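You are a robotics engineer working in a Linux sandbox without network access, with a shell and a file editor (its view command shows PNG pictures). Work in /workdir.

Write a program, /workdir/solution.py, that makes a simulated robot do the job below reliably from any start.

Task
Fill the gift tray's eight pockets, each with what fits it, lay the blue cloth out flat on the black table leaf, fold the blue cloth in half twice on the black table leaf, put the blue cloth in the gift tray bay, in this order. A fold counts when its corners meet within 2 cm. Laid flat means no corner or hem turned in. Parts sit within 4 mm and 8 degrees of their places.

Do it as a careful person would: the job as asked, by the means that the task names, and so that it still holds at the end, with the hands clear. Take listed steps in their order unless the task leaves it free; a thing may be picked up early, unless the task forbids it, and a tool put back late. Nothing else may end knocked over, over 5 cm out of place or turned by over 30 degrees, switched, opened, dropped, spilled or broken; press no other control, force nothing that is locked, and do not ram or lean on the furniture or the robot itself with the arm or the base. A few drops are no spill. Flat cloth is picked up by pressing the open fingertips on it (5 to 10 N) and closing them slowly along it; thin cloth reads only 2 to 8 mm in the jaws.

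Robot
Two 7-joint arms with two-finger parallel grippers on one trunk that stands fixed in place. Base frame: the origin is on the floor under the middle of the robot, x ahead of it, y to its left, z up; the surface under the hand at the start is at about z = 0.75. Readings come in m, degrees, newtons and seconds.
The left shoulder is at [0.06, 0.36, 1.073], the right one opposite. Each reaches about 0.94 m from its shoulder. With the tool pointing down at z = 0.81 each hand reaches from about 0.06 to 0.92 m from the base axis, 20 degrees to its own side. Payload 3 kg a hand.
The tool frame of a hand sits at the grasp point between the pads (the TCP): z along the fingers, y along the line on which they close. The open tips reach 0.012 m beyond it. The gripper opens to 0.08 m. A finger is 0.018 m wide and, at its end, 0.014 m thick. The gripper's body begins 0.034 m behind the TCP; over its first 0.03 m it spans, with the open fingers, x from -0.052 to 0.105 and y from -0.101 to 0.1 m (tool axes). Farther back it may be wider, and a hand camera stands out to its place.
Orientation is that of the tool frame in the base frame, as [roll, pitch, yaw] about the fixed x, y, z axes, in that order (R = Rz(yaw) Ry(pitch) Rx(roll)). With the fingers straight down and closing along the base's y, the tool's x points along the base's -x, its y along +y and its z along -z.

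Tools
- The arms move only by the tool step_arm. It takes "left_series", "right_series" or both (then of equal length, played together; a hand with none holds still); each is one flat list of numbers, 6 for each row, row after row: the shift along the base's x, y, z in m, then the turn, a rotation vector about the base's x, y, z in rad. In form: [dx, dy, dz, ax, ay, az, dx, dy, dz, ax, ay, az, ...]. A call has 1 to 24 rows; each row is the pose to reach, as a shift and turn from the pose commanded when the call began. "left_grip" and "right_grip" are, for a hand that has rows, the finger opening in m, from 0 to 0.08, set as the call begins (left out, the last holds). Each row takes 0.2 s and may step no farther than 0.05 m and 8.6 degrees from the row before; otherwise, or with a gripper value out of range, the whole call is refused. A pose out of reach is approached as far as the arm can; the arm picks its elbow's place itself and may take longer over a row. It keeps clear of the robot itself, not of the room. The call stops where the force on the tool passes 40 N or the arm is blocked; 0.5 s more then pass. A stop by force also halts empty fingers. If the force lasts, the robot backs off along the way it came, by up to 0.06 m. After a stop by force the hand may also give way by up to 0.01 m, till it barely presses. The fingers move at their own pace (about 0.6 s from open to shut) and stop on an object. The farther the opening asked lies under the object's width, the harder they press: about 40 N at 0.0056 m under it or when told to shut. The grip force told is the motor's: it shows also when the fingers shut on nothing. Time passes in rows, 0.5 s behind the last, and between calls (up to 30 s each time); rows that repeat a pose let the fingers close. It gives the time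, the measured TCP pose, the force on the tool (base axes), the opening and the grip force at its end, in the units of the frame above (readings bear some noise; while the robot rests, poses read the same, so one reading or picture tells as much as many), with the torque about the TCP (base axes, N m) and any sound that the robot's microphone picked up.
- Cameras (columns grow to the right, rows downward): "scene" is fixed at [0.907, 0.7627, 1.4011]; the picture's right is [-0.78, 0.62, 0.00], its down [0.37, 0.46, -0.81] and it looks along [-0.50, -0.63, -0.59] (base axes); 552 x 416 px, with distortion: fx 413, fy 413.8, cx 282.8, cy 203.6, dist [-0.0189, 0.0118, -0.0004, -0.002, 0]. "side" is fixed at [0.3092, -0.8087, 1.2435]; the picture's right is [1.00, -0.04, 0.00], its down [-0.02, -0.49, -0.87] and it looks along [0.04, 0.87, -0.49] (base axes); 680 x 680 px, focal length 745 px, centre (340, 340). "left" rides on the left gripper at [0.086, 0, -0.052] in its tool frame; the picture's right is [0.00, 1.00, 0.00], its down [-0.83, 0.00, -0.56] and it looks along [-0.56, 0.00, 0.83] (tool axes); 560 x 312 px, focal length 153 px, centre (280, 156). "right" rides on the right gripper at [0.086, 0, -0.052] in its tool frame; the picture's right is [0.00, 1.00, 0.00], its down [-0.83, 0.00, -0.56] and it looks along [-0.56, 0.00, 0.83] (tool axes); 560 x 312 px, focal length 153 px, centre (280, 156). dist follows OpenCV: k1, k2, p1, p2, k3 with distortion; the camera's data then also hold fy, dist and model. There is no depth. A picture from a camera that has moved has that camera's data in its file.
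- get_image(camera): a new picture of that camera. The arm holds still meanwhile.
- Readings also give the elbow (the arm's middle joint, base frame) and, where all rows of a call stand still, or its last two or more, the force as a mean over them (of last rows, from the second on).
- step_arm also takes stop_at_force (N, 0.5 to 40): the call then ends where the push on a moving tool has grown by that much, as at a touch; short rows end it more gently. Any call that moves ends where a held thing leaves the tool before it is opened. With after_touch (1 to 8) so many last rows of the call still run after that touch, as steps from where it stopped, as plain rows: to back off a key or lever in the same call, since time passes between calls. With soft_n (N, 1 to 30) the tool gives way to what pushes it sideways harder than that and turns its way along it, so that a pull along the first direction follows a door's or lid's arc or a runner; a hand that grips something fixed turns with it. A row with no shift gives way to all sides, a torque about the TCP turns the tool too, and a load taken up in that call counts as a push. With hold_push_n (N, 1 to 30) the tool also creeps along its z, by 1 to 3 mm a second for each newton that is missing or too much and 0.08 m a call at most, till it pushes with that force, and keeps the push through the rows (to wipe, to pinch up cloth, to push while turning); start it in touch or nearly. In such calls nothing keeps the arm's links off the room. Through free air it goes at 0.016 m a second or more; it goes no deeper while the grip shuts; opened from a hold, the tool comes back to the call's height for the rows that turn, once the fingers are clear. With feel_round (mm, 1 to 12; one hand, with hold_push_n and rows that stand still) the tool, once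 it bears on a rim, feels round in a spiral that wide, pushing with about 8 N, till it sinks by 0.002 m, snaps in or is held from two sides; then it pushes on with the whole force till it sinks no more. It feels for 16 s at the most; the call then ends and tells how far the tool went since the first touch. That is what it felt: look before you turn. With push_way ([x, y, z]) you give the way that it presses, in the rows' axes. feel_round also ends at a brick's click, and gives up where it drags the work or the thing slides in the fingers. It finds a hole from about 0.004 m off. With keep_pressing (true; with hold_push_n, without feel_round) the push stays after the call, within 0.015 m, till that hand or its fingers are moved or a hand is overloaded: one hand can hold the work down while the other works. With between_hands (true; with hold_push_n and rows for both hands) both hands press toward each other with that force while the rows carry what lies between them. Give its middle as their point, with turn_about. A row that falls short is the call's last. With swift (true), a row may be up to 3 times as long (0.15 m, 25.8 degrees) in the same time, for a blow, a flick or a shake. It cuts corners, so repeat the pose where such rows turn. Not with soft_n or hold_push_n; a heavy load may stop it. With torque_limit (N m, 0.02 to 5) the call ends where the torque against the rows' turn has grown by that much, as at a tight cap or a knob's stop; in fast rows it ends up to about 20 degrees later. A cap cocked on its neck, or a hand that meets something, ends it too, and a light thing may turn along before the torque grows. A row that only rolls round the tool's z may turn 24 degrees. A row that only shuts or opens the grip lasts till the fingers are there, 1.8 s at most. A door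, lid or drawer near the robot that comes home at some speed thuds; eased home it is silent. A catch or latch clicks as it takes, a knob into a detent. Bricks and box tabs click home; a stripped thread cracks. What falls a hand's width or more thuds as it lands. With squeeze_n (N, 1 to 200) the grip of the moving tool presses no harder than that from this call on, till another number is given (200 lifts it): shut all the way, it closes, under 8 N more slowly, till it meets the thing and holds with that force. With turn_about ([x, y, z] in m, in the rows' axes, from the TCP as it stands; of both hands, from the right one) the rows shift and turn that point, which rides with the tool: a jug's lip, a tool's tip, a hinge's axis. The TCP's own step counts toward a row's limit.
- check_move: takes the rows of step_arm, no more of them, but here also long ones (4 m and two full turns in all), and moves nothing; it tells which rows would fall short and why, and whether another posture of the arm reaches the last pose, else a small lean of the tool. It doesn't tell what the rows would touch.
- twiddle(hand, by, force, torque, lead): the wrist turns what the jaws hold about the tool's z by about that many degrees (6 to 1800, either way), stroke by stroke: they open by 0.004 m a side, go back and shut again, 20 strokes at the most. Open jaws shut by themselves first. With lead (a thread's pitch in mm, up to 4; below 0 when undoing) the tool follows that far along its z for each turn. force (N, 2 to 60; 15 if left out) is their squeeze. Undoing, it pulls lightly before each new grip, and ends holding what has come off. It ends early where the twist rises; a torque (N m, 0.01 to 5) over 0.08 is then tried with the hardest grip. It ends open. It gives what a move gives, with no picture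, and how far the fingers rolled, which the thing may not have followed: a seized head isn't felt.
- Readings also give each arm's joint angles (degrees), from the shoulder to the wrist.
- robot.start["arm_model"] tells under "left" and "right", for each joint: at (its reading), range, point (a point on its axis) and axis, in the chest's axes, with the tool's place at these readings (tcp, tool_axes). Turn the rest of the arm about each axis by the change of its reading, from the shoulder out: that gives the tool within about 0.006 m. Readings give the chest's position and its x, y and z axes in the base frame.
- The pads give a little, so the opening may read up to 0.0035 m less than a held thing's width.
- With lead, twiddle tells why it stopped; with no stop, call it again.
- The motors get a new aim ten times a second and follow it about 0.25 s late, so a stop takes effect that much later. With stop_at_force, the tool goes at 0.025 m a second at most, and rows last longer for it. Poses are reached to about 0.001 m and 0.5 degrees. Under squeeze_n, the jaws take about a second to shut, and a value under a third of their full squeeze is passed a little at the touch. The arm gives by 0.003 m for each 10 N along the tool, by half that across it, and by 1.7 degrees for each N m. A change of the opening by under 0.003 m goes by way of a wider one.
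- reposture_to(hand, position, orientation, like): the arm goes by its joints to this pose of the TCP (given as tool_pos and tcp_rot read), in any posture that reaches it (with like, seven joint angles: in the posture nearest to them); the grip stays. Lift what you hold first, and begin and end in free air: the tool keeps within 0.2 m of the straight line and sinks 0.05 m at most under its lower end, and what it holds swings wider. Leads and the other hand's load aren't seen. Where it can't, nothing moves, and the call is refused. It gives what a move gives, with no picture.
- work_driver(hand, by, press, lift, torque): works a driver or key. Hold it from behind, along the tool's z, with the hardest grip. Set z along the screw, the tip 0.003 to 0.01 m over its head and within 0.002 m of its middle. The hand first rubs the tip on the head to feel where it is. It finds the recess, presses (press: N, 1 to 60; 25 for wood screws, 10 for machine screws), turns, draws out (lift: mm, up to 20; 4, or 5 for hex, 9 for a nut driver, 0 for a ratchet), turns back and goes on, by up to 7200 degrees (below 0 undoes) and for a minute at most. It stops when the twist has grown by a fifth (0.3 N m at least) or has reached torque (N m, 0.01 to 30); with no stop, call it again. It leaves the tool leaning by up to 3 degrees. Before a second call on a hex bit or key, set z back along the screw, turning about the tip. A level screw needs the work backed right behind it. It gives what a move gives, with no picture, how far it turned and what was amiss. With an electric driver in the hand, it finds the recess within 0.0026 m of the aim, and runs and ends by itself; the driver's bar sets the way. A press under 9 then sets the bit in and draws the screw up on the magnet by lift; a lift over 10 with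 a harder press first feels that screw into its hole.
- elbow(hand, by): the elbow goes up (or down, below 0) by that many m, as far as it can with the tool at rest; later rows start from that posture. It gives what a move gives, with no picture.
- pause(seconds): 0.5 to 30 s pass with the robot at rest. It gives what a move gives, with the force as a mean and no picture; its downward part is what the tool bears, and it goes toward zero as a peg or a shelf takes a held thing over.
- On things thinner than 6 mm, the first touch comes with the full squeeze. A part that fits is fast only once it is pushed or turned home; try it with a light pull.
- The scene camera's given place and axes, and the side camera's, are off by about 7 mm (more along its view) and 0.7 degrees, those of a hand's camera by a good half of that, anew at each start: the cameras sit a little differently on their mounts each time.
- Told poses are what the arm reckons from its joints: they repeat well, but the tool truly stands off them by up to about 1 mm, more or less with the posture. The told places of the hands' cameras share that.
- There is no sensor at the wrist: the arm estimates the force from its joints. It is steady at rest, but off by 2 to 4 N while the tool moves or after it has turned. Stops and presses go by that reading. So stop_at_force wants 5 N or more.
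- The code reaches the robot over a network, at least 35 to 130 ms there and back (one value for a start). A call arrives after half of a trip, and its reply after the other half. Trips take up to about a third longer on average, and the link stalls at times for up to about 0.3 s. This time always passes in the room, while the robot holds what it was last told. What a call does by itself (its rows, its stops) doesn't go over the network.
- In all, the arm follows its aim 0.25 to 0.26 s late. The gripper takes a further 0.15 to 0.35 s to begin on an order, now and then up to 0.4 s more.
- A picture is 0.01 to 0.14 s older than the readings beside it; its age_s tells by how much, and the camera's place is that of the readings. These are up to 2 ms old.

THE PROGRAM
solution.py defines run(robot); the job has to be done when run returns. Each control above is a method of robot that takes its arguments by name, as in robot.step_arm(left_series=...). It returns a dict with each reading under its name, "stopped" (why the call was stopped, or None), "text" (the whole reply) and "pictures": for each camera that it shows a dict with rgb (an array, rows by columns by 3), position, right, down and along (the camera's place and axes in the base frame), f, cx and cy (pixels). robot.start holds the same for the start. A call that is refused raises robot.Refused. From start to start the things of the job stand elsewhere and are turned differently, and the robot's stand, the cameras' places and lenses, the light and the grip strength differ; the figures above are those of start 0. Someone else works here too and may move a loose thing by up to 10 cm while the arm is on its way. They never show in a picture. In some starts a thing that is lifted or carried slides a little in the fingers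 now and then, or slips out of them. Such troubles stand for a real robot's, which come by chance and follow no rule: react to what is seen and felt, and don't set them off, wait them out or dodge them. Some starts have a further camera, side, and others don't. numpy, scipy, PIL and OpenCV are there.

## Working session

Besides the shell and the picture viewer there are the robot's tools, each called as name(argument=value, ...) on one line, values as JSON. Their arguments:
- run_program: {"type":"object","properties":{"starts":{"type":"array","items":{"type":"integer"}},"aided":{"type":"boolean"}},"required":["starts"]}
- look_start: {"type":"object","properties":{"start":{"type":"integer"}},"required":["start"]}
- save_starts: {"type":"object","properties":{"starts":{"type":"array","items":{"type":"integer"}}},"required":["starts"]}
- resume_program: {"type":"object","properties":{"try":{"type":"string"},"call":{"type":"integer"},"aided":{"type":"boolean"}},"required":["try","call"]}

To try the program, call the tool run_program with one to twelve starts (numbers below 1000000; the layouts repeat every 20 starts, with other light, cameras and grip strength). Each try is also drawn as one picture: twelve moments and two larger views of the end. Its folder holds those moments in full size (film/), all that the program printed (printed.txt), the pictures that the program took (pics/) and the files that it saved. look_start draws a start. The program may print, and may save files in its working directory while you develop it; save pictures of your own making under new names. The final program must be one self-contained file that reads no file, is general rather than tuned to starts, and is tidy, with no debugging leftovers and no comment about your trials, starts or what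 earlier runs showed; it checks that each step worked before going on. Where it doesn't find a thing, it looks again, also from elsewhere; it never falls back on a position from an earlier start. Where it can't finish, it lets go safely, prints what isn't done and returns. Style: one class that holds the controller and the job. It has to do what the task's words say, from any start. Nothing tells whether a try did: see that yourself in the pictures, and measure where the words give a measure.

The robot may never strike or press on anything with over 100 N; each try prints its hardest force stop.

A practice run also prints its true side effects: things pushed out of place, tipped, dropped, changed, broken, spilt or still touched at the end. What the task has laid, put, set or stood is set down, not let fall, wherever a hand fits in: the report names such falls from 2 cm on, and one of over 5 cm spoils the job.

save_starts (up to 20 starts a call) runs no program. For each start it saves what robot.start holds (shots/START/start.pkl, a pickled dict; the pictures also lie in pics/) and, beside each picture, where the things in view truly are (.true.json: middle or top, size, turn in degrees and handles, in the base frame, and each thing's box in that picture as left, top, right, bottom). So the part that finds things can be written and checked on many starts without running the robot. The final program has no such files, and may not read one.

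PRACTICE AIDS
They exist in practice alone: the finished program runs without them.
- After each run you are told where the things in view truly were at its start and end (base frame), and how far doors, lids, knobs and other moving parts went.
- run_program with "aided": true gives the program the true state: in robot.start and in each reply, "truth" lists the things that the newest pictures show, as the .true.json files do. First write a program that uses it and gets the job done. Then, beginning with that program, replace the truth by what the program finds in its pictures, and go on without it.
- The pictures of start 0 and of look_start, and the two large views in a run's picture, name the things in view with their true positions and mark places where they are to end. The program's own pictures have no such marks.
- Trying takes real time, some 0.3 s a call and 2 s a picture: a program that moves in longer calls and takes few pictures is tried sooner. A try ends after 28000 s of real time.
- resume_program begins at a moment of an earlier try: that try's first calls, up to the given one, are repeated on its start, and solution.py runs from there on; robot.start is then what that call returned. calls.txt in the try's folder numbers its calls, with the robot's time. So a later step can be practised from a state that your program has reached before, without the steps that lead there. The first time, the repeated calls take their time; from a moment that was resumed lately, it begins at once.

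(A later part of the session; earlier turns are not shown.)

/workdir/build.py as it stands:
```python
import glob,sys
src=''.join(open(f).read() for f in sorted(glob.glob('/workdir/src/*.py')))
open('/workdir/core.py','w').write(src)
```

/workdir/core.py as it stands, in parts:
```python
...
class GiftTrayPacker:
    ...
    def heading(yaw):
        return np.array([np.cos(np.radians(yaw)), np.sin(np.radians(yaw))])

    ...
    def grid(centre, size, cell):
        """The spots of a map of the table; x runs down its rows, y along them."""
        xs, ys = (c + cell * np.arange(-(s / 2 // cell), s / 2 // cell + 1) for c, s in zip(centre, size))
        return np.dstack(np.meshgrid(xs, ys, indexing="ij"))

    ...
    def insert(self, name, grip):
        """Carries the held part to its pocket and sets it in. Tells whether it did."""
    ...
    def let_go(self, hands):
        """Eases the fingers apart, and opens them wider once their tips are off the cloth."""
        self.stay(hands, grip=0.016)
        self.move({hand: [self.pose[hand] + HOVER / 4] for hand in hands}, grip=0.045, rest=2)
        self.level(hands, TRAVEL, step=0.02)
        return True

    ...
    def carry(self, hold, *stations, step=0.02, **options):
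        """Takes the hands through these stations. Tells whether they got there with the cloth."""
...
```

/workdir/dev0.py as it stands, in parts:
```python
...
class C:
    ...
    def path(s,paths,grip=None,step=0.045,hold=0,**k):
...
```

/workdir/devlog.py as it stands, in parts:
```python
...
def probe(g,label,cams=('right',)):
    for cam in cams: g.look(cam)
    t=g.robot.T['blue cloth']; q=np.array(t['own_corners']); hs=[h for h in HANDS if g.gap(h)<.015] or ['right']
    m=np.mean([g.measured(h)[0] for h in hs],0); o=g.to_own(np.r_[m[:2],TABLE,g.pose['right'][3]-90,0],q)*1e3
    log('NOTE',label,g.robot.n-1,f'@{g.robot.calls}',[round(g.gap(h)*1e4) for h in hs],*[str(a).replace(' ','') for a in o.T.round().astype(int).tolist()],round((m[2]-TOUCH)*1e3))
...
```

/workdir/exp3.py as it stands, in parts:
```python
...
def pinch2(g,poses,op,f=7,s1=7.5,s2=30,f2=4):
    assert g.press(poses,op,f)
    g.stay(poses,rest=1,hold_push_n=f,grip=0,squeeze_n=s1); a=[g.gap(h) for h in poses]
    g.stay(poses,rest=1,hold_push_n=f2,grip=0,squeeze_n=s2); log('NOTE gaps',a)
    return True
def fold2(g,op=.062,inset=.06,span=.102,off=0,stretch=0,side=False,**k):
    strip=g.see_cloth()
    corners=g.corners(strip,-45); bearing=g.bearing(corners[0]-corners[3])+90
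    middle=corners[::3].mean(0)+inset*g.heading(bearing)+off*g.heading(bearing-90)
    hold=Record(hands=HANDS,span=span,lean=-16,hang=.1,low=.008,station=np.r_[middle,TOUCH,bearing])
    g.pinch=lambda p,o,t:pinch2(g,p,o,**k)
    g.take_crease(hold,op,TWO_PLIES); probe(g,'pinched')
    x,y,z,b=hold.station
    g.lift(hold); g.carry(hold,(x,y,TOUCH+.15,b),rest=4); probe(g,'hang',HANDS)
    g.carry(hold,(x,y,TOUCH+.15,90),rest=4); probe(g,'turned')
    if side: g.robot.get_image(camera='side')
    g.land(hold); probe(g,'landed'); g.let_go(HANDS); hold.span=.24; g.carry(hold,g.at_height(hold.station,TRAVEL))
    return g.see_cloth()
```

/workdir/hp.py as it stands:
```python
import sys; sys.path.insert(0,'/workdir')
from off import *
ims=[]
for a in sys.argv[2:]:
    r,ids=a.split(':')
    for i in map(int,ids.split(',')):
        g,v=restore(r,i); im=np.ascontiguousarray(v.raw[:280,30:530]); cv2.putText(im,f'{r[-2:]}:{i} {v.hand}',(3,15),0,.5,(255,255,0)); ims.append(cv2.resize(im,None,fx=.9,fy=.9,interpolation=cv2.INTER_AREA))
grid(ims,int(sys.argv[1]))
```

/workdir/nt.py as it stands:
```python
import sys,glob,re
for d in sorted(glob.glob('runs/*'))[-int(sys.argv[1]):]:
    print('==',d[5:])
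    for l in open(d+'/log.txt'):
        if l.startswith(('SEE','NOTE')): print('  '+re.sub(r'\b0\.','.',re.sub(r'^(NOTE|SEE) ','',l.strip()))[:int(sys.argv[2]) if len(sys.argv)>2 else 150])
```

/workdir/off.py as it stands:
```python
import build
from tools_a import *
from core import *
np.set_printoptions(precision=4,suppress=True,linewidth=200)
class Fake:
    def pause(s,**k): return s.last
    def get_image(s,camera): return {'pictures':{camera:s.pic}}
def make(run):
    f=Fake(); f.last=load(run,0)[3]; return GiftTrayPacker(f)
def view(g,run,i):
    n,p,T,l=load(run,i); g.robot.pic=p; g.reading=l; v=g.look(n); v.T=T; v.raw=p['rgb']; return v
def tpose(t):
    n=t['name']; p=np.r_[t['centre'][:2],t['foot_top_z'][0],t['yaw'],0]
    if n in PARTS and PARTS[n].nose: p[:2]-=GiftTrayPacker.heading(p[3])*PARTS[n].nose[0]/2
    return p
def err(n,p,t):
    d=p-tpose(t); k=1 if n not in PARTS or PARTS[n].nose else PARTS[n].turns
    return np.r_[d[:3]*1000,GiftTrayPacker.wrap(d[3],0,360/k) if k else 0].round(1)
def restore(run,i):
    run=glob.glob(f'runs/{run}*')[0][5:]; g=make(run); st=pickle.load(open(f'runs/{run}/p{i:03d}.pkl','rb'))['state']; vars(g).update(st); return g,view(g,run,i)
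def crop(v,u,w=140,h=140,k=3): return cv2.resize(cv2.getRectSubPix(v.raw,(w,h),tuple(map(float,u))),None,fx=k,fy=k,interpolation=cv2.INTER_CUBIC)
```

resume_program(try="063_start93", call=325, aided=true)

```text
start 93: the program crashed; ended at 541 s after 0 calls; force stops 0; side effects: none; picture: runs/067_start93/film.png
truly, at the start (base frame, m): gift tray middle [0.389, -0.384, 0.758], turned 1.0 degrees; cleaner bottle middle [0.463, 0.269, 0.763], turned 117.0 degrees; mini driver middle [0.296, 0.027, 0.758], turned -112.0 degrees; lens brush middle [0.401, 0.373, 0.759], turned 124.0 degrees; gel pot middle [0.299, -0.118, 0.761], turned 81.0 degrees; pad pot middle [0.316, 0.337, 0.76], turned -139.0 degrees; screw vial middle [0.495, 0.407, 0.763], turned -118.0 degrees; hook box middle [0.543, 0.061, 0.759], turned -176.0 degrees; wax cube middle [0.585, 0.358, 0.761], turned -19.0 degrees; blue cloth middle [0.467, -0.064, 0.764], its own corners [[0.42, 0.026, 0.758], [0.46, -0.061, 0.752], [0.563, -0.162, 0.751], [0.494, 0.028, 0.755]], 36% lying open; black table leaf top [0.418, 0.0, 0.75], turned -90.0 degrees; gift tray bay top [0.388, -0.325, 0.753], turned 1.0 degrees; box near end wall middle [0.646, 0.166, 0.806], turned to 3.0 degrees (shut 0.0, open 90.0); corner tab middle [0.654, 0.212, 0.805], turned to 0.0 degrees (shut 0.0, open 90.0); box near end wall middle [0.645, 0.164, 0.803], turned to 0.0 degrees (shut 0.0, open 90.0); corner tab middle [0.653, 0.21, 0.803], turned to 0.0 degrees (shut 0.0, open 90.0)
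truly, at the end (base frame, m): gift tray middle [0.389, -0.385, 0.758], turned 2.0 degrees; cleaner bottle middle [0.356, -0.46, 0.767], turned 2.0 degrees; mini driver middle [0.349, -0.423, 0.762], turned -179.0 degrees; lens brush middle [0.441, -0.42, 0.763], turned 1.0 degrees; gel pot middle [0.454, -0.464, 0.765], turned 158.0 degrees; pad pot middle [0.416, -0.499, 0.764], turned -153.0 degrees; screw vial middle [0.461, -0.504, 0.767], turned -130.0 degrees; hook box middle [0.329, -0.503, 0.763], turned -179.0 degrees; wax cube middle [0.374, -0.502, 0.765], turned 2.0 degrees; blue cloth middle [0.398, 0.046, 0.752], its own corners [[0.268, 0.095, 0.751], [0.272, 0.087, 0.751], [0.446, -0.082, 0.751], [0.445, -0.077, 0.751]], 51% lying open; black table leaf top [0.418, 0.0, 0.75], turned -90.0 degrees; gift tray bay top [0.388, -0.326, 0.753], turned 2.0 degrees; corner tab middle [0.641, 0.119, 0.807], turned to 5.0 degrees (shut 0.0, open 90.0); corner tab middle [0.641, 0.117, 0.804], turned to 0.0 degrees (shut 0.0, open 90.0); box near end wall middle [0.646, 0.166, 0.806], turned to 3.0 degrees (shut 0.0, open 90.0); box near end wall middle [0.645, 0.164, 0.803], turned to 0.0 degrees (shut 0.0, open 90.0)
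truly, parts that move: box near end wall turns from 0 (shut) to 90 (open) degrees: 3 at the start, 3 to 3 on the way, 3 at the end; corner tab turns from 0 (shut) to 90 (open) degrees: 0 at the start, 0 to 5 on the way, 5 at the end; box near end wall turns from 0 (shut) to 90 (open) degrees: 0 at the start, 0 to 0 on the way, 0 at the end; corner tab turns from 0 (shut) to 90 (open) degrees: 0 at the start, 0 to 0 on the way, 0 at the end
._lib._array_api import (
        is_cupy, is_jax, scipy_namespace_for, SCIPY_ARRAY_API
    )
    from scipy._lib.array_api_compat import (
    ...<11 lines>...
    )
    from numpy import *  # noqa: F403  # pyright: ignore[reportWildcardImportFromLibrary]
    ^^^^^^^^^^^^^^^^^^^
  File "<frozen importlib._bootstrap>", line 1418, in _handle_fromlist
  File "<frozen importlib._bootstrap>", line 1420, in _handle_fromlist
    import numpy.f2py as f2py
    from . import diagnose, f2py2e
    from . import (
    ...<8 lines>...
    )
    from .crackfortran import markoutercomma
    from pathlib import Path
    from ._local import *
    import ntpath
  File "<frozen importlib._bootstrap>", line 1360, in _find_and_load
  File "<frozen importlib._bootstrap>", line 1331, in _find_and_load_unlocked
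  File "<frozen importlib._bootstrap>", line 935, in _load_unlocked
  File "<frozen importlib._bootstrap>", line 1176, in exec_module
  File "<frozen ntpath>", line 172, in <module>
  File "/workdir/nt.py", line 2, in <module>
    for d in sorted(glob.glob('runs/*'))[-int(sys.argv[1]):]:
                                              ~~~~~~~~^^^
IndexError: list index out of range
```

```bash
cd /workdir; python3 nt.py 3
```

```text
== 065_start93
Traceback (most recent call last):
  File "/workdir/nt.py", line 4, in <module>
    for l in open(d+'/log.txt'):
             ~~~~^^^^^^^^^^^^^^
FileNotFoundError: [Errno 2] No such file or directory: 'runs/065_start93/log.txt'
```

```bash
cd /workdir; mv nt.py notes.py; rm -f __pycache__/nt.*; cat tmp/queue.txt; python3 -c "import solution"
```

```text
063_start93 fold2(g,s2=200)
063_start93 fold2(g,s2=8)
063_start93 fold2(g,op=.08)
```

resume_program(try="063_start93", call=325, aided=true)

```text
start 93: the program ran to its end; ended at 605 s after 33 calls; force stops 0; side effects: none; picture: runs/068_start93/film.png
truly, at the start (base frame, m): gift tray middle [0.389, -0.384, 0.758], turned 1.0 degrees; cleaner bottle middle [0.463, 0.269, 0.763], turned 117.0 degrees; mini driver middle [0.296, 0.027, 0.758], turned -112.0 degrees; lens brush middle [0.401, 0.373, 0.759], turned 124.0 degrees; gel pot middle [0.299, -0.118, 0.761], turned 81.0 degrees; pad pot middle [0.316, 0.337, 0.76], turned -139.0 degrees; screw vial middle [0.495, 0.407, 0.763], turned -118.0 degrees; hook box middle [0.543, 0.061, 0.759], turned -176.0 degrees; wax cube middle [0.585, 0.358, 0.761], turned -19.0 degrees; blue cloth middle [0.467, -0.064, 0.764], its own corners [[0.42, 0.026, 0.758], [0.46, -0.061, 0.752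], [0.563, -0.162, 0.751], [0.494, 0.028, 0.755]], 36% lying open; black table leaf top [0.418, 0.0, 0.75], turned -90.0 degrees; gift tray bay top [0.388, -0.325, 0.753], turned 1.0 degrees; box near end wall middle [0.646, 0.166, 0.806], turned to 3.0 degrees (shut 0.0, open 90.0); corner tab middle [0.654, 0.212, 0.805], turned to 0.0 degrees (shut 0.0, open 90.0); box near end wall middle [0.645, 0.164, 0.803], turned to 0.0 degrees (shut 0.0, open 90.0); corner tab middle [0.653, 0.21, 0.803], turned to 0.0 degrees (shut 0.0, open 90.0)
truly, at the end (base frame, m): gift tray middle [0.389, -0.385, 0.758], turned 2.0 degrees; cleaner bottle middle [0.356, -0.46, 0.767], turned 2.0 degrees; mini driver middle [0.349, -0.423, 0.762], turned -179.0 degrees; lens brush middle [0.441, -0.42, 0.763], turned 1.0 degrees; gel pot middle [0.454, -0.464, 0.765], turned 158.0 degrees; pad pot middle [0.416, -0.499, 0.764], turned -153.0 degrees; screw vial middle [0.461, -0.504, 0.767], turned -130.0 degrees; hook box middle [0.329, -0.503, 0.763], turned -179.0 degrees; wax cube middle [0.374, -0.502, 0.765], turned 2.0 degrees; blue cloth middle [0.423, -0.049, 0.754], its own corners [[0.342, -0.089, 0.751], [0.362, -0.107, 0.751], [0.377, -0.111, 0.754], [0.365, -0.097, 0.751]], 28% lying open; black table leaf top [0.418, 0.0, 0.75], turned -90.0 degrees; gift tray bay top [0.388, -0.326, 0.753], turned 2.0 degrees; left temple arm middle [0.65, -0.159, 0.779], turned to -0.0 degrees (shut 85.0, open 0.0); corner tab middle [0.641, 0.119, 0.807], turned to 5.0 degrees (shut 0.0, open 90.0); corner tab middle [0.641, 0.117, 0.804], turned to 0.0 degrees (shut 0.0, open 90.0); box near end wall middle [0.645, 0.164, 0.803], turned to 0.0 degrees (shut 0.0, open 90.0)
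truly, parts that move: box near end wall turns from 0 (shut) to 90 (open) degrees: 3 at the start, 3 to 3 on the way, 3 at the end; corner tab turns from 0 (shut) to 90 (open) degrees: 0 at the start, 0 to 5 on the way, 5 at the end; box near end wall turns from 0 (shut) to 90 (open) degrees: 0 at the start, 0 to 0 on the way, 0 at the end; corner tab turns from 0 (shut) to 90 (open) degrees: 0 at the start, 0 to 0 on the way, 0 at the end; left temple arm turns from 85 (shut) to 0 (open) degrees: -0 at the start, -0 to -0 on the way, -0 at the end; box near end wall turns from 0 (shut) to 90 (open) degrees: 0 at the start, 0 to 0 on the way, 0 at the end; right temple arm turns from 88 (shut) to 0 (open) degrees: 0 at the start, 0 to 0 on the way, 0 at the end
```

resume_program(try="063_start93", call=325, aided=true)

```text
start 93: the program ran to its end; ended at 604 s after 33 calls; force stops 0; side effects: none; picture: runs/069_start93/film.png
truly, at the start (base frame, m): gift tray middle [0.389, -0.384, 0.758], turned 1.0 degrees; cleaner bottle middle [0.463, 0.269, 0.763], turned 117.0 degrees; mini driver middle [0.296, 0.027, 0.758], turned -112.0 degrees; lens brush middle [0.401, 0.373, 0.759], turned 124.0 degrees; gel pot middle [0.299, -0.118, 0.761], turned 81.0 degrees; pad pot middle [0.316, 0.337, 0.76], turned -139.0 degrees; screw vial middle [0.495, 0.407, 0.763], turned -118.0 degrees; hook box middle [0.543, 0.061, 0.759], turned -176.0 degrees; wax cube middle [0.585, 0.358, 0.761], turned -19.0 degrees; blue cloth middle [0.467, -0.064, 0.764], its own corners [[0.42, 0.026, 0.758], [0.46, -0.061, 0.752], [0.563, -0.162, 0.751], [0.494, 0.028, 0.755]], 36% lying open; black table leaf top [0.418, 0.0, 0.75], turned -90.0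 degrees; gift tray bay top [0.388, -0.325, 0.753], turned 1.0 degrees; box near end wall middle [0.646, 0.166, 0.806], turned to 3.0 degrees (shut 0.0, open 90.0); corner tab middle [0.654, 0.212, 0.805], turned to 0.0 degrees (shut 0.0, open 90.0); box near end wall middle [0.645, 0.164, 0.803], turned to 0.0 degrees (shut 0.0, open 90.0); corner tab middle [0.653, 0.21, 0.803], turned to 0.0 degrees (shut 0.0, open 90.0)
truly, at the end (base frame, m): gift tray middle [0.389, -0.385, 0.758], turned 2.0 degrees; cleaner bottle middle [0.356, -0.46, 0.767], turned 2.0 degrees; mini driver middle [0.349, -0.423, 0.762], turned -179.0 degrees; lens brush middle [0.441, -0.42, 0.763], turned 1.0 degrees; gel pot middle [0.454, -0.464, 0.765], turned 158.0 degrees; pad pot middle [0.416, -0.499, 0.764], turned -153.0 degrees; screw vial middle [0.461, -0.504, 0.767], turned -130.0 degrees; hook box middle [0.329, -0.503, 0.763], turned -179.0 degrees; wax cube middle [0.374, -0.502, 0.765], turned 2.0 degrees; blue cloth middle [0.42, -0.049, 0.753], its own corners [[0.339, -0.088, 0.751], [0.361, -0.105, 0.752], [0.369, -0.11, 0.753], [0.364, -0.103, 0.752]], 28% lying open; black table leaf top [0.418, 0.0, 0.75], turned -90.0 degrees; gift tray bay top [0.388, -0.326, 0.753], turned 2.0 degrees; left temple arm middle [0.65, -0.159, 0.779], turned to -0.0 degrees (shut 85.0, open 0.0); corner tab middle [0.641, 0.119, 0.807], turned to 5.0 degrees (shut 0.0, open 90.0); corner tab middle [0.641, 0.117, 0.804], turned to 0.0 degrees (shut 0.0, open 90.0); box near end wall middle [0.645, 0.164, 0.803], turned to 0.0 degrees (shut 0.0, open 90.0)
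truly, parts that move: box near end wall turns from 0 (shut) to 90 (open) degrees: 3 at the start, 3 to 3 on the way, 3 at the end; corner tab turns from 0 (shut) to 90 (open) degrees: 0 at the start, 0 to 5 on the way, 5 at the end; box near end wall turns from 0 (shut) to 90 (open) degrees: 0 at the start, 0 to 0 on the way, 0 at the end; corner tab turns from 0 (shut) to 90 (open) degrees: 0 at the start, 0 to 0 on the way, 0 at the end; left temple arm turns from 85 (shut) to 0 (open) degrees: -0 at the start, -0 to -0 on the way, -0 at the end; box near end wall turns from 0 (shut) to 90 (open) degrees: 0 at the start, 0 to 0 on the way, 0 at the end; right temple arm turns from 88 (shut) to 0 (open) degrees: 0 at the start, 0 to 0 on the way, 0 at the end
```

resume_program(try="063_start93", call=325, aided=true)

```text
start 93: the program ran to its end; ended at 605 s after 33 calls; force stops 0; side effects: none; picture: runs/070_start93/film.png
truly, at the start (base frame, m): gift tray middle [0.389, -0.384, 0.758], turned 1.0 degrees; cleaner bottle middle [0.463, 0.269, 0.763], turned 117.0 degrees; mini driver middle [0.296, 0.027, 0.758], turned -112.0 degrees; lens brush middle [0.401, 0.373, 0.759], turned 124.0 degrees; gel pot middle [0.299, -0.118, 0.761], turned 81.0 degrees; pad pot middle [0.316, 0.337, 0.76], turned -139.0 degrees; screw vial middle [0.495, 0.407, 0.763], turned -118.0 degrees; hook box middle [0.543, 0.061, 0.759], turned -176.0 degrees; wax cube middle [0.585, 0.358, 0.761], turned -19.0 degrees; blue cloth middle [0.467, -0.064, 0.764], its own corners [[0.42, 0.026, 0.758], [0.46, -0.061, 0.752], [0.563, -0.162, 0.751], [0.494, 0.028, 0.755]], 36% lying open; black table leaf top [0.418, 0.0, 0.75], turned -90.0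 degrees; gift tray bay top [0.388, -0.325, 0.753], turned 1.0 degrees; box near end wall middle [0.646, 0.166, 0.806], turned to 3.0 degrees (shut 0.0, open 90.0); corner tab middle [0.654, 0.212, 0.805], turned to 0.0 degrees (shut 0.0, open 90.0); box near end wall middle [0.645, 0.164, 0.803], turned to 0.0 degrees (shut 0.0, open 90.0); corner tab middle [0.653, 0.21, 0.803], turned to 0.0 degrees (shut 0.0, open 90.0)
truly, at the end (base frame, m): gift tray middle [0.389, -0.385, 0.758], turned 2.0 degrees; cleaner bottle middle [0.356, -0.46, 0.767], turned 2.0 degrees; mini driver middle [0.349, -0.423, 0.762], turned -179.0 degrees; lens brush middle [0.441, -0.42, 0.763], turned 1.0 degrees; gel pot middle [0.454, -0.464, 0.765], turned 158.0 degrees; pad pot middle [0.416, -0.499, 0.764], turned -153.0 degrees; screw vial middle [0.461, -0.504, 0.767], turned -130.0 degrees; hook box middle [0.329, -0.503, 0.763], turned -179.0 degrees; wax cube middle [0.374, -0.502, 0.765], turned 2.0 degrees; blue cloth middle [0.431, -0.054, 0.755], its own corners [[0.364, -0.116, 0.751], [0.378, -0.119, 0.751], [0.381, -0.109, 0.751], [0.379, -0.104, 0.751]], 26% lying open; black table leaf top [0.418, 0.0, 0.75], turned -90.0 degrees; gift tray bay top [0.388, -0.326, 0.753], turned 2.0 degrees; left temple arm middle [0.65, -0.159, 0.779], turned to -0.0 degrees (shut 85.0, open 0.0); corner tab middle [0.641, 0.119, 0.807], turned to 5.0 degrees (shut 0.0, open 90.0); corner tab middle [0.641, 0.117, 0.804], turned to 0.0 degrees (shut 0.0, open 90.0); box near end wall middle [0.645, 0.164, 0.803], turned to 0.0 degrees (shut 0.0, open 90.0)
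truly, parts that move: box near end wall turns from 0 (shut) to 90 (open) degrees: 3 at the start, 3 to 3 on the way, 3 at the end; corner tab turns from 0 (shut) to 90 (open) degrees: 0 at the start, 0 to 5 on the way, 5 at the end; box near end wall turns from 0 (shut) to 90 (open) degrees: 0 at the start, 0 to 0 on the way, 0 at the end; corner tab turns from 0 (shut) to 90 (open) degrees: 0 at the start, 0 to 0 on the way, 0 at the end; left temple arm turns from 85 (shut) to 0 (open) degrees: -0 at the start, -0 to -0 on the way, -0 at the end; box near end wall turns from 0 (shut) to 90 (open) degrees: 0 at the start, 0 to 0 on the way, 0 at the end; right temple arm turns from 88 (shut) to 0 (open) degrees: 0 at the start, 0 to 0 on the way, 0 at the end
```

```bash
cd /workdir; python3 notes.py 3
```

```text
== 068_start93
  063_start93 fold2(g,s2=200)
  0 STRIP @4 .51 .5 [127,252] .97 z14 s [-59,-62,-62,-59] t [127,119,-124,-120] z [1,1,1,1]
  gaps [.0035, .0031]
  pinched 1 @13 [25, 25] [-111,-94,94,94] [-49,-56,-62,-58] [1,1,1,1] 1
  hang 3 @17 [25, 25] [-13,-14,11,6] [-37,-62,-65,-60] [29,56,55,53] 148
  turned 4 @19 [25, 25] [-11,-13,10,4] [-33,-57,-61,-54] [30,54,54,52] 150
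  landed 5 @23 [25, 26] [-117,-98,-83,-95] [-38,-56,-61,-47] [1,1,4,1] 8
  7 ? @33 .28 .27 [128,145] .91 z25 s [-19,1,16,4] t [12,-6,-10,4] z [1,1,4,1] MAX 41
== 069_start93
  063_start93 fold2(g,s2=8)
  0 STRIP @4 .51 .5 [127,252] .97 z14 s [-59,-62,-62,-59] t [127,119,-124,-120] z [1,1,1,1]
  gaps [.0028, .0031]
  pinched 1 @13 [28, 31] [-108,-94,93,93] [-52,-57,-63,-60] [1,1,1,1] 1
  hang 3 @17 [28, 30] [-9,-7,9,3] [-33,-48,-63,-58] [29,55,56,53] 149
  turned 4 @19 [28, 30] [-6,-6,10,4] [-33,-50,-63,-58] [28,54,55,52] 149
  landed 5 @23 [28, 34] [-120,-99,-91,-96] [-37,-54,-60,-53] [1,2,3,2] 7
  7 ? @33 .28 .28 [131,146] .91 z15 s [-19,3,11,6] t [13,-4,-9,-2] z [1,2,3,2] MAX 37
== 070_start93
  063_start93 fold2(g,op=.08)
  0 STRIP @4 .51 .5 [127,252] .97 z14 s [-59,-62,-62,-59] t [127,119,-124,-120] z [1,1,1,1]
  gaps [.0118, .0043]
  pinched 1 @13 [25, 43] [-96,-82,84,82] [-55,-59,-61,-59] [1,1,1,1] 1
  hang 3 @17 [25, 43] [4,-4,10,6] [-65,-69,-63,-60] [52,71,67,66] 148
  turned 4 @19 [25, 43] [2,-8,8,5] [-61,-67,-60,-56] [51,70,66,65] 150
  landed 5 @23 [25, 43] [-98,-85,-79,-81] [-63,-67,-59,-54] [1,1,1,1] 8
  7 SQUARE @33 .26 .25 [132,133] .89 z30 s [-12,3,6,4] t [-4,-7,3,8] z [1,1,1,1] MAX 19
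```

```bash
cd /workdir; python3 hp.py 3 069:0,1,3 070:1,3,7
```

```text
(no output)
```

View /workdir/tmp/a.png

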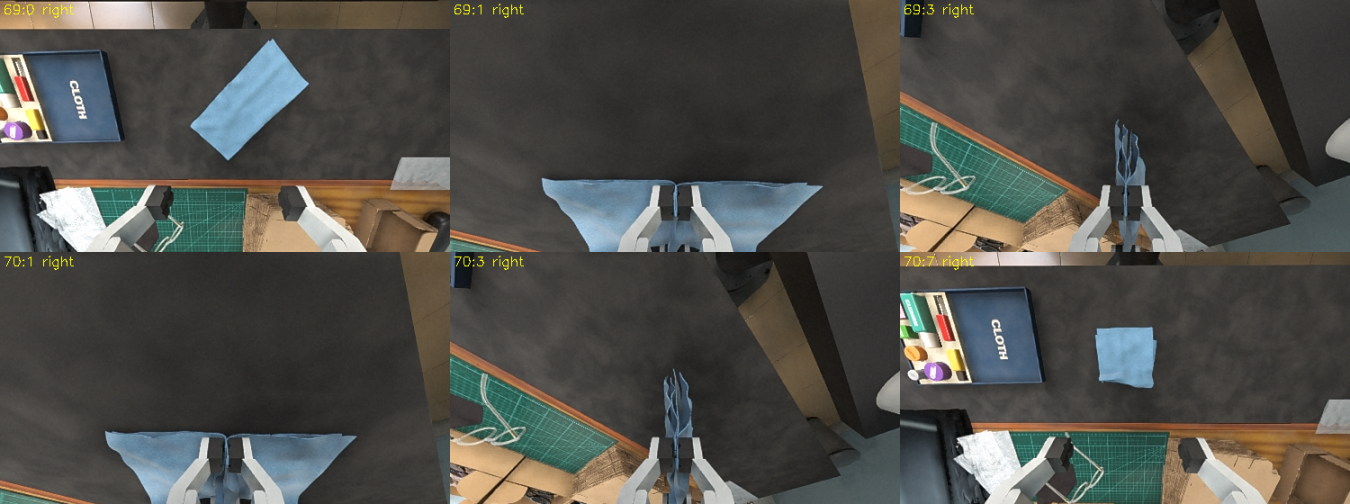

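```bash
cd /workdir; cat > tmp/z1.py <<'E'
import sys; sys.path.insert(0,'/workdir')
from off import *
ims=[]
for r,i in (('068',1),('069',1),('070',1),('063_start94',95),('063_start97',84)):
    g,v=restore(r,i); im=cv2.resize(v.raw[180:245,120:450],None,fx=4,fy=4,interpolation=cv2.INTER_CUBIC); ims.append(im)
grid(ims,1)
E
python3 tmp/z1.py
```

```text
(no output)
```

View /workdir/tmp/a.png

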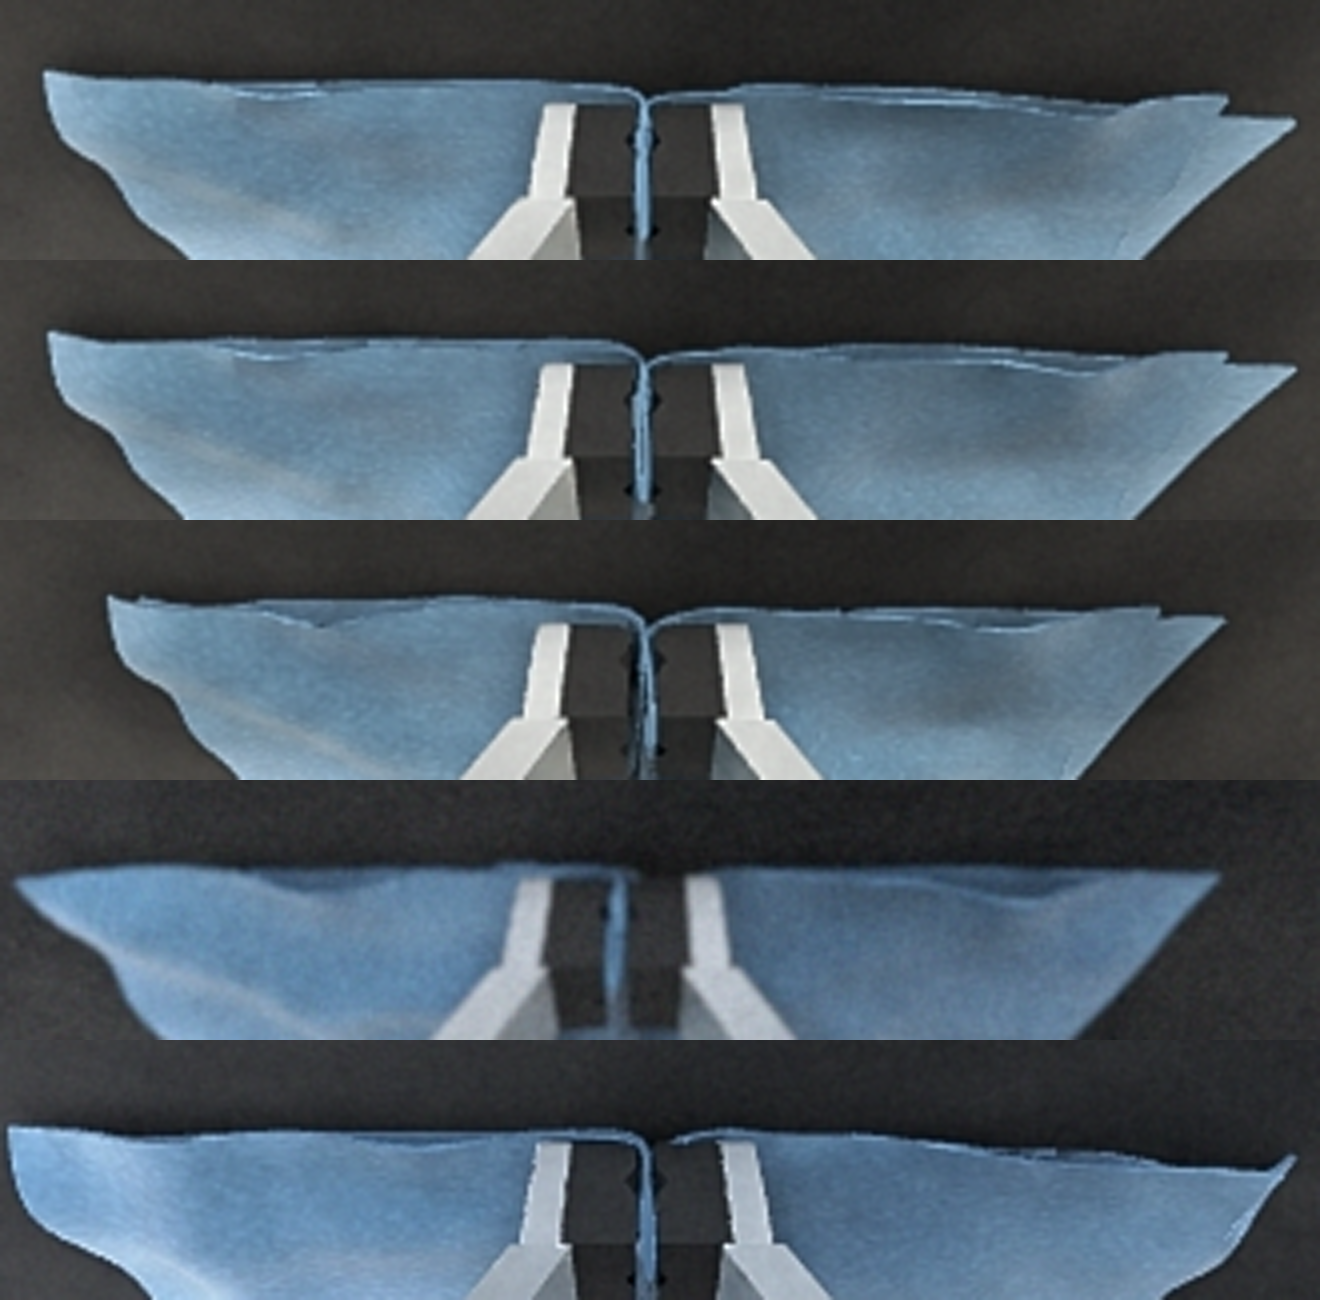

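```bash
cd /workdir; python3 - <<'E'
s=open('exp3.py').read()
s=s.replace("side=False,**k):","side=False,pre=None,**k):")
s=s.replace("    g.pinch=lambda","""    for ins,o in pre or ():
        R=['right']; pinch2(g,{'right':np.r_[middle+(ins-inset)*g.heading(bearing),TOUCH,bearing,0]},o); probe(g,'pre')
        g.let_go(R); probe(g,'rel')
    g.pinch=lambda""")
s=s.replace("    g.carry(hold,(x,y,TOUCH+.15,90),rest=4); probe(g,'turned')\n","").replace("probe(g,'hang',HANDS)","probe(g,'hang')")
open('exp3.py','w').write(s)
E
cat > tmp/queue.txt <<'E'
063_start93 fold2(g,op=.055,pre=[(.075,.05)])
063_start93 fold2(g,f=12,s1=14)
063_start93 fold2(g,off=-.004)
E
```

```text
(no output)
```

resume_program(try="063_start93", call=325, aided=true)

```text
start 93: the program ran to its end; ended at 626 s after 39 calls; force stops 0; side effects: none; picture: runs/071_start93/film.png
truly, at the start (base frame, m): gift tray middle [0.389, -0.384, 0.758], turned 1.0 degrees; cleaner bottle middle [0.463, 0.269, 0.763], turned 117.0 degrees; mini driver middle [0.296, 0.027, 0.758], turned -112.0 degrees; lens brush middle [0.401, 0.373, 0.759], turned 124.0 degrees; gel pot middle [0.299, -0.118, 0.761], turned 81.0 degrees; pad pot middle [0.316, 0.337, 0.76], turned -139.0 degrees; screw vial middle [0.495, 0.407, 0.763], turned -118.0 degrees; hook box middle [0.543, 0.061, 0.759], turned -176.0 degrees; wax cube middle [0.585, 0.358, 0.761], turned -19.0 degrees; blue cloth middle [0.467, -0.064, 0.764], its own corners [[0.42, 0.026, 0.758], [0.46, -0.061, 0.752], [0.563, -0.162, 0.751], [0.494, 0.028, 0.755]], 36% lying open; black table leaf top [0.418, 0.0, 0.75], turned -90.0 degrees; gift tray bay top [0.388, -0.325, 0.753], turned 1.0 degrees; box near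 end wall middle [0.646, 0.166, 0.806], turned to 3.0 degrees (shut 0.0, open 90.0); corner tab middle [0.654, 0.212, 0.805], turned to 0.0 degrees (shut 0.0, open 90.0); box near end wall middle [0.645, 0.164, 0.803], turned to 0.0 degrees (shut 0.0, open 90.0); corner tab middle [0.653, 0.21, 0.803], turned to 0.0 degrees (shut 0.0, open 90.0)
truly, at the end (base frame, m): gift tray middle [0.389, -0.385, 0.758], turned 2.0 degrees; cleaner bottle middle [0.356, -0.46, 0.767], turned 2.0 degrees; mini driver middle [0.349, -0.423, 0.762], turned -179.0 degrees; lens brush middle [0.441, -0.42, 0.763], turned 1.0 degrees; gel pot middle [0.454, -0.464, 0.765], turned 158.0 degrees; pad pot middle [0.416, -0.499, 0.764], turned -153.0 degrees; screw vial middle [0.461, -0.504, 0.767], turned -130.0 degrees; hook box middle [0.329, -0.503, 0.763], turned -179.0 degrees; wax cube middle [0.374, -0.502, 0.765], turned 2.0 degrees; blue cloth middle [0.429, -0.047, 0.755], its own corners [[0.351, -0.092, 0.751], [0.372, -0.103, 0.752], [0.381, -0.105, 0.753], [0.363, -0.092, 0.751]], 26% lying open; black table leaf top [0.418, 0.0, 0.75], turned -90.0 degrees; gift tray bay top [0.388, -0.326, 0.753], turned 2.0 degrees; left temple arm middle [0.65, -0.159, 0.779], turned to -0.0 degrees (shut 85.0, open 0.0); corner tab middle [0.641, 0.119, 0.807], turned to 5.0 degrees (shut 0.0, open 90.0); corner tab middle [0.641, 0.117, 0.804], turned to 0.0 degrees (shut 0.0, open 90.0); box near end wall middle [0.645, 0.164, 0.803], turned to 0.0 degrees (shut 0.0, open 90.0)
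truly, parts that move: box near end wall turns from 0 (shut) to 90 (open) degrees: 3 at the start, 3 to 3 on the way, 3 at the end; corner tab turns from 0 (shut) to 90 (open) degrees: 0 at the start, 0 to 5 on the way, 5 at the end; box near end wall turns from 0 (shut) to 90 (open) degrees: 0 at the start, 0 to 0 on the way, 0 at the end; corner tab turns from 0 (shut) to 90 (open) degrees: 0 at the start, 0 to 0 on the way, 0 at the end; left temple arm turns from 85 (shut) to 0 (open) degrees: -0 at the start, -0 to -0 on the way, -0 at the end; box near end wall turns from 0 (shut) to 90 (open) degrees: 0 at the start, 0 to 0 on the way, 0 at the end; right temple arm turns from 88 (shut) to 0 (open) degrees: 0 at the start, 0 to 0 on the way, 0 at the end
```

resume_program(try="063_start93", call=325, aided=true)

```text
start 93: the program ran to its end; ended at 604 s after 31 calls; force stops 0; side effects: none; picture: runs/072_start93/film.png
truly, at the start (base frame, m): gift tray middle [0.389, -0.384, 0.758], turned 1.0 degrees; cleaner bottle middle [0.463, 0.269, 0.763], turned 117.0 degrees; mini driver middle [0.296, 0.027, 0.758], turned -112.0 degrees; lens brush middle [0.401, 0.373, 0.759], turned 124.0 degrees; gel pot middle [0.299, -0.118, 0.761], turned 81.0 degrees; pad pot middle [0.316, 0.337, 0.76], turned -139.0 degrees; screw vial middle [0.495, 0.407, 0.763], turned -118.0 degrees; hook box middle [0.543, 0.061, 0.759], turned -176.0 degrees; wax cube middle [0.585, 0.358, 0.761], turned -19.0 degrees; blue cloth middle [0.467, -0.064, 0.764], its own corners [[0.42, 0.026, 0.758], [0.46, -0.061, 0.752], [0.563, -0.162, 0.751], [0.494, 0.028, 0.755]], 36% lying open; black table leaf top [0.418, 0.0, 0.75], turned -90.0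 degrees; gift tray bay top [0.388, -0.325, 0.753], turned 1.0 degrees; box near end wall middle [0.646, 0.166, 0.806], turned to 3.0 degrees (shut 0.0, open 90.0); corner tab middle [0.654, 0.212, 0.805], turned to 0.0 degrees (shut 0.0, open 90.0); box near end wall middle [0.645, 0.164, 0.803], turned to 0.0 degrees (shut 0.0, open 90.0); corner tab middle [0.653, 0.21, 0.803], turned to 0.0 degrees (shut 0.0, open 90.0)
truly, at the end (base frame, m): gift tray middle [0.389, -0.385, 0.758], turned 2.0 degrees; cleaner bottle middle [0.356, -0.46, 0.767], turned 2.0 degrees; mini driver middle [0.349, -0.423, 0.762], turned -179.0 degrees; lens brush middle [0.441, -0.42, 0.763], turned 1.0 degrees; gel pot middle [0.454, -0.464, 0.765], turned 158.0 degrees; pad pot middle [0.416, -0.499, 0.764], turned -153.0 degrees; screw vial middle [0.461, -0.504, 0.767], turned -130.0 degrees; hook box middle [0.329, -0.503, 0.763], turned -179.0 degrees; wax cube middle [0.374, -0.502, 0.765], turned 2.0 degrees; blue cloth middle [0.422, -0.05, 0.754], its own corners [[0.353, -0.101, 0.751], [0.357, -0.102, 0.752], [0.367, -0.107, 0.751], [0.367, -0.103, 0.752]], 26% lying open; black table leaf top [0.418, 0.0, 0.75], turned -90.0 degrees; gift tray bay top [0.388, -0.326, 0.753], turned 2.0 degrees; left temple arm middle [0.65, -0.159, 0.779], turned to -0.0 degrees (shut 85.0, open 0.0); corner tab middle [0.641, 0.119, 0.807], turned to 5.0 degrees (shut 0.0, open 90.0); corner tab middle [0.641, 0.117, 0.804], turned to 0.0 degrees (shut 0.0, open 90.0); box near end wall middle [0.645, 0.164, 0.803], turned to 0.0 degrees (shut 0.0, open 90.0)
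truly, parts that move: box near end wall turns from 0 (shut) to 90 (open) degrees: 3 at the start, 3 to 3 on the way, 3 at the end; corner tab turns from 0 (shut) to 90 (open) degrees: 0 at the start, 0 to 5 on the way, 5 at the end; box near end wall turns from 0 (shut) to 90 (open) degrees: 0 at the start, 0 to 0 on the way, 0 at the end; corner tab turns from 0 (shut) to 90 (open) degrees: 0 at the start, 0 to 0 on the way, 0 at the end; left temple arm turns from 85 (shut) to 0 (open) degrees: -0 at the start, -0 to -0 on the way, -0 at the end; box near end wall turns from 0 (shut) to 90 (open) degrees: 0 at the start, 0 to 0 on the way, 0 at the end; right temple arm turns from 88 (shut) to 0 (open) degrees: 0 at the start, 0 to 0 on the way, 0 at the end
```

resume_program(try="063_start93", call=325, aided=true)

```text
start 93: the program ran to its end; ended at 603 s after 31 calls; force stops 0; side effects: none; picture: runs/073_start93/film.png
truly, at the start (base frame, m): gift tray middle [0.389, -0.384, 0.758], turned 1.0 degrees; cleaner bottle middle [0.463, 0.269, 0.763], turned 117.0 degrees; mini driver middle [0.296, 0.027, 0.758], turned -112.0 degrees; lens brush middle [0.401, 0.373, 0.759], turned 124.0 degrees; gel pot middle [0.299, -0.118, 0.761], turned 81.0 degrees; pad pot middle [0.316, 0.337, 0.76], turned -139.0 degrees; screw vial middle [0.495, 0.407, 0.763], turned -118.0 degrees; hook box middle [0.543, 0.061, 0.759], turned -176.0 degrees; wax cube middle [0.585, 0.358, 0.761], turned -19.0 degrees; blue cloth middle [0.467, -0.064, 0.764], its own corners [[0.42, 0.026, 0.758], [0.46, -0.061, 0.752], [0.563, -0.162, 0.751], [0.494, 0.028, 0.755]], 36% lying open; black table leaf top [0.418, 0.0, 0.75], turned -90.0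 degrees; gift tray bay top [0.388, -0.325, 0.753], turned 1.0 degrees; box near end wall middle [0.646, 0.166, 0.806], turned to 3.0 degrees (shut 0.0, open 90.0); corner tab middle [0.654, 0.212, 0.805], turned to 0.0 degrees (shut 0.0, open 90.0); box near end wall middle [0.645, 0.164, 0.803], turned to 0.0 degrees (shut 0.0, open 90.0); corner tab middle [0.653, 0.21, 0.803], turned to 0.0 degrees (shut 0.0, open 90.0)
truly, at the end (base frame, m): gift tray middle [0.389, -0.385, 0.758], turned 2.0 degrees; cleaner bottle middle [0.356, -0.46, 0.767], turned 2.0 degrees; mini driver middle [0.349, -0.423, 0.762], turned -179.0 degrees; lens brush middle [0.441, -0.42, 0.763], turned 1.0 degrees; gel pot middle [0.454, -0.464, 0.765], turned 158.0 degrees; pad pot middle [0.416, -0.499, 0.764], turned -153.0 degrees; screw vial middle [0.461, -0.504, 0.767], turned -130.0 degrees; hook box middle [0.329, -0.503, 0.763], turned -179.0 degrees; wax cube middle [0.374, -0.502, 0.765], turned 2.0 degrees; blue cloth middle [0.425, -0.055, 0.753], its own corners [[0.362, -0.114, 0.752], [0.375, -0.118, 0.753], [0.369, -0.114, 0.751], [0.361, -0.104, 0.751]], 27% lying open; black table leaf top [0.418, 0.0, 0.75], turned -90.0 degrees; gift tray bay top [0.388, -0.326, 0.753], turned 2.0 degrees; left temple arm middle [0.65, -0.159, 0.779], turned to -0.0 degrees (shut 85.0, open 0.0); corner tab middle [0.641, 0.119, 0.807], turned to 5.0 degrees (shut 0.0, open 90.0); corner tab middle [0.641, 0.117, 0.804], turned to 0.0 degrees (shut 0.0, open 90.0); box near end wall middle [0.645, 0.164, 0.803], turned to 0.0 degrees (shut 0.0, open 90.0)
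truly, parts that move: box near end wall turns from 0 (shut) to 90 (open) degrees: 3 at the start, 3 to 3 on the way, 3 at the end; corner tab turns from 0 (shut) to 90 (open) degrees: 0 at the start, 0 to 5 on the way, 5 at the end; box near end wall turns from 0 (shut) to 90 (open) degrees: 0 at the start, 0 to 0 on the way, 0 at the end; corner tab turns from 0 (shut) to 90 (open) degrees: 0 at the start, 0 to 0 on the way, 0 at the end; left temple arm turns from 85 (shut) to 0 (open) degrees: -0 at the start, -0 to -0 on the way, -0 at the end; box near end wall turns from 0 (shut) to 90 (open) degrees: 0 at the start, 0 to 0 on the way, 0 at the end; right temple arm turns from 88 (shut) to 0 (open) degrees: 0 at the start, 0 to 0 on the way, 0 at the end
```

```bash
cd /workdir; python3 notes.py 3
```

```text
== 071_start93
  063_start93 fold2(g,op=.055,pre=[(.075,.05)])
  0 STRIP @4 .51 .5 [127,252] .97 z14 s [-59,-62,-62,-59] t [127,119,-124,-120] z [1,1,1,1]
  gaps [.0028]
  pre 1 @10 [25] [-113,-99,96,104] [-67,-72,-75,-69] [1,1,5,1] 0
  rel 2 @14 [445] [-119,-105,104,109] [-66,-72,-74,-70] [1,1,4,1] 84
  gaps [.0068, .0036]
  pinched 3 @22 [25, 32] [-104,-83,82,89] [-45,-55,-58,-52] [1,1,1,1] 1
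  hang 4 @25 [26, 32] [-4,-8,11,3] [-41,-55,-58,-46] [41,67,67,52] 149
  landed 5 @29 [28, 32] [-106,-85,-77,-95] [-42,-53,-55,-42] [1,2,3,1] 8
  7 SQUARE @39 .26 .25 [130,131] .92 z26 s [-16,5,14,-4] t [6,-5,-7,6] z [1,2,3,1] MAX 33
== 072_start93
  063_start93 fold2(g,f=12,s1=14)
  0 STRIP @4 .51 .5 [127,252] .97 z14 s [-59,-62,-62,-59] t [127,119,-124,-120] z [1,1,1,1]
  gaps [.0031, .003]
  pinched 1 @14 [28, 28] [-104,-94,94,93] [-54,-57,-62,-58] [1,2,1,1] 1
  hang 2 @17 [28, 28] [-9,-8,16,8] [-46,-46,-63,-60] [41,56,57,56] 150
  landed 3 @21 [26, 30] [-105,-99,-91,-91] [-51,-54,-57,-54] [1,2,1,2] 8
  5 SQUARE @31 .26 .26 [130,130] .96 z18 s [-8,-4,6,6] t [2,1,-4,0] z [1,2,1,2] MAX 15
== 073_start93
  063_start93 fold2(g,off=-.004)
  0 STRIP @4 .51 .5 [127,252] .97 z14 s [-59,-62,-62,-59] t [127,119,-124,-120] z [1,1,1,1]
  gaps [.0034, .0034]
  pinched 1 @14 [28, 30] [-96,-87,95,92] [-59,-61,-62,-59] [1,1,1,1] 1
  hang 2 @17 [28, 30] [-4,-5,14,10] [-67,-67,-66,-60] [53,70,55,54] 148
  landed 3 @21 [28, 31] [-98,-84,-91,-99] [-64,-68,-63,-53] [2,3,1,1] 8
  5 SQUARE @31 .27 .26 [128,129] .98 z18 s [-5,8,2,-6] t [-2,-6,-2,8] z [2,3,1,1] MAX 20
```

```bash
cd /workdir; cat > tmp/queue.txt <<'E'
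063_start93 fold2(g,f=20,s1=30)
063_start93 fold2(g,f=7,s1=200)
063_start93 fold2(g,f=14,s1=200,op=.08,s2=200)
E
```

```text
(no output)
```

resume_program(try="063_start93", call=325, aided=true)

```text
start 93: the program ran to its end; ended at 601 s after 29 calls; force stops 0; side effects: none; picture: runs/074_start93/film.png
truly, at the start (base frame, m): gift tray middle [0.389, -0.384, 0.758], turned 1.0 degrees; cleaner bottle middle [0.463, 0.269, 0.763], turned 117.0 degrees; mini driver middle [0.296, 0.027, 0.758], turned -112.0 degrees; lens brush middle [0.401, 0.373, 0.759], turned 124.0 degrees; gel pot middle [0.299, -0.118, 0.761], turned 81.0 degrees; pad pot middle [0.316, 0.337, 0.76], turned -139.0 degrees; screw vial middle [0.495, 0.407, 0.763], turned -118.0 degrees; hook box middle [0.543, 0.061, 0.759], turned -176.0 degrees; wax cube middle [0.585, 0.358, 0.761], turned -19.0 degrees; blue cloth middle [0.467, -0.064, 0.764], its own corners [[0.42, 0.026, 0.758], [0.46, -0.061, 0.752], [0.563, -0.162, 0.751], [0.494, 0.028, 0.755]], 36% lying open; black table leaf top [0.418, 0.0, 0.75], turned -90.0 degrees; gift tray bay top [0.388, -0.325, 0.753], turned 1.0 degrees; box near end wall middle [0.646, 0.166, 0.806], turned to 3.0 degrees (shut 0.0, open 90.0); corner tab middle [0.654, 0.212, 0.805], turned to 0.0 degrees (shut 0.0, open 90.0); box near end wall middle [0.645, 0.164, 0.803], turned to 0.0 degrees (shut 0.0, open 90.0); corner tab middle [0.653, 0.21, 0.803], turned to 0.0 degrees (shut 0.0, open 90.0)
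truly, at the end (base frame, m): gift tray middle [0.389, -0.385, 0.758], turned 2.0 degrees; cleaner bottle middle [0.356, -0.46, 0.767], turned 2.0 degrees; mini driver middle [0.349, -0.423, 0.762], turned -179.0 degrees; lens brush middle [0.441, -0.42, 0.763], turned 1.0 degrees; gel pot middle [0.454, -0.464, 0.765], turned 158.0 degrees; pad pot middle [0.416, -0.499, 0.764], turned -153.0 degrees; screw vial middle [0.461, -0.504, 0.767], turned -130.0 degrees; hook box middle [0.329, -0.503, 0.763], turned -179.0 degrees; wax cube middle [0.374, -0.502, 0.765], turned 2.0 degrees; blue cloth middle [0.422, -0.049, 0.753], its own corners [[0.343, -0.089, 0.751], [0.362, -0.105, 0.753], [0.37, -0.11, 0.753], [0.366, -0.104, 0.752]], 27% lying open; black table leaf top [0.418, 0.0, 0.75], turned -90.0 degrees; gift tray bay top [0.388, -0.326, 0.753], turned 2.0 degrees; left temple arm middle [0.65, -0.159, 0.779], turned to -0.0 degrees (shut 85.0, open 0.0); corner tab middle [0.641, 0.119, 0.807], turned to 5.0 degrees (shut 0.0, open 90.0); corner tab middle [0.641, 0.117, 0.804], turned to 0.0 degrees (shut 0.0, open 90.0); box near end wall middle [0.645, 0.164, 0.803], turned to 0.0 degrees (shut 0.0, open 90.0)
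truly, parts that move: box near end wall turns from 0 (shut) to 90 (open) degrees: 3 at the start, 3 to 3 on the way, 3 at the end; corner tab turns from 0 (shut) to 90 (open) degrees: 0 at the start, 0 to 5 on the way, 5 at the end; box near end wall turns from 0 (shut) to 90 (open) degrees: 0 at the start, 0 to 0 on the way, 0 at the end; corner tab turns from 0 (shut) to 90 (open) degrees: 0 at the start, 0 to 0 on the way, 0 at the end; left temple arm turns from 85 (shut) to 0 (open) degrees: -0 at the start, -0 to -0 on the way, -0 at the end; box near end wall turns from 0 (shut) to 90 (open) degrees: 0 at the start, 0 to 0 on the way, 0 at the end; right temple arm turns from 88 (shut) to 0 (open) degrees: 0 at the start, 0 to 0 on the way, 0 at the end
```

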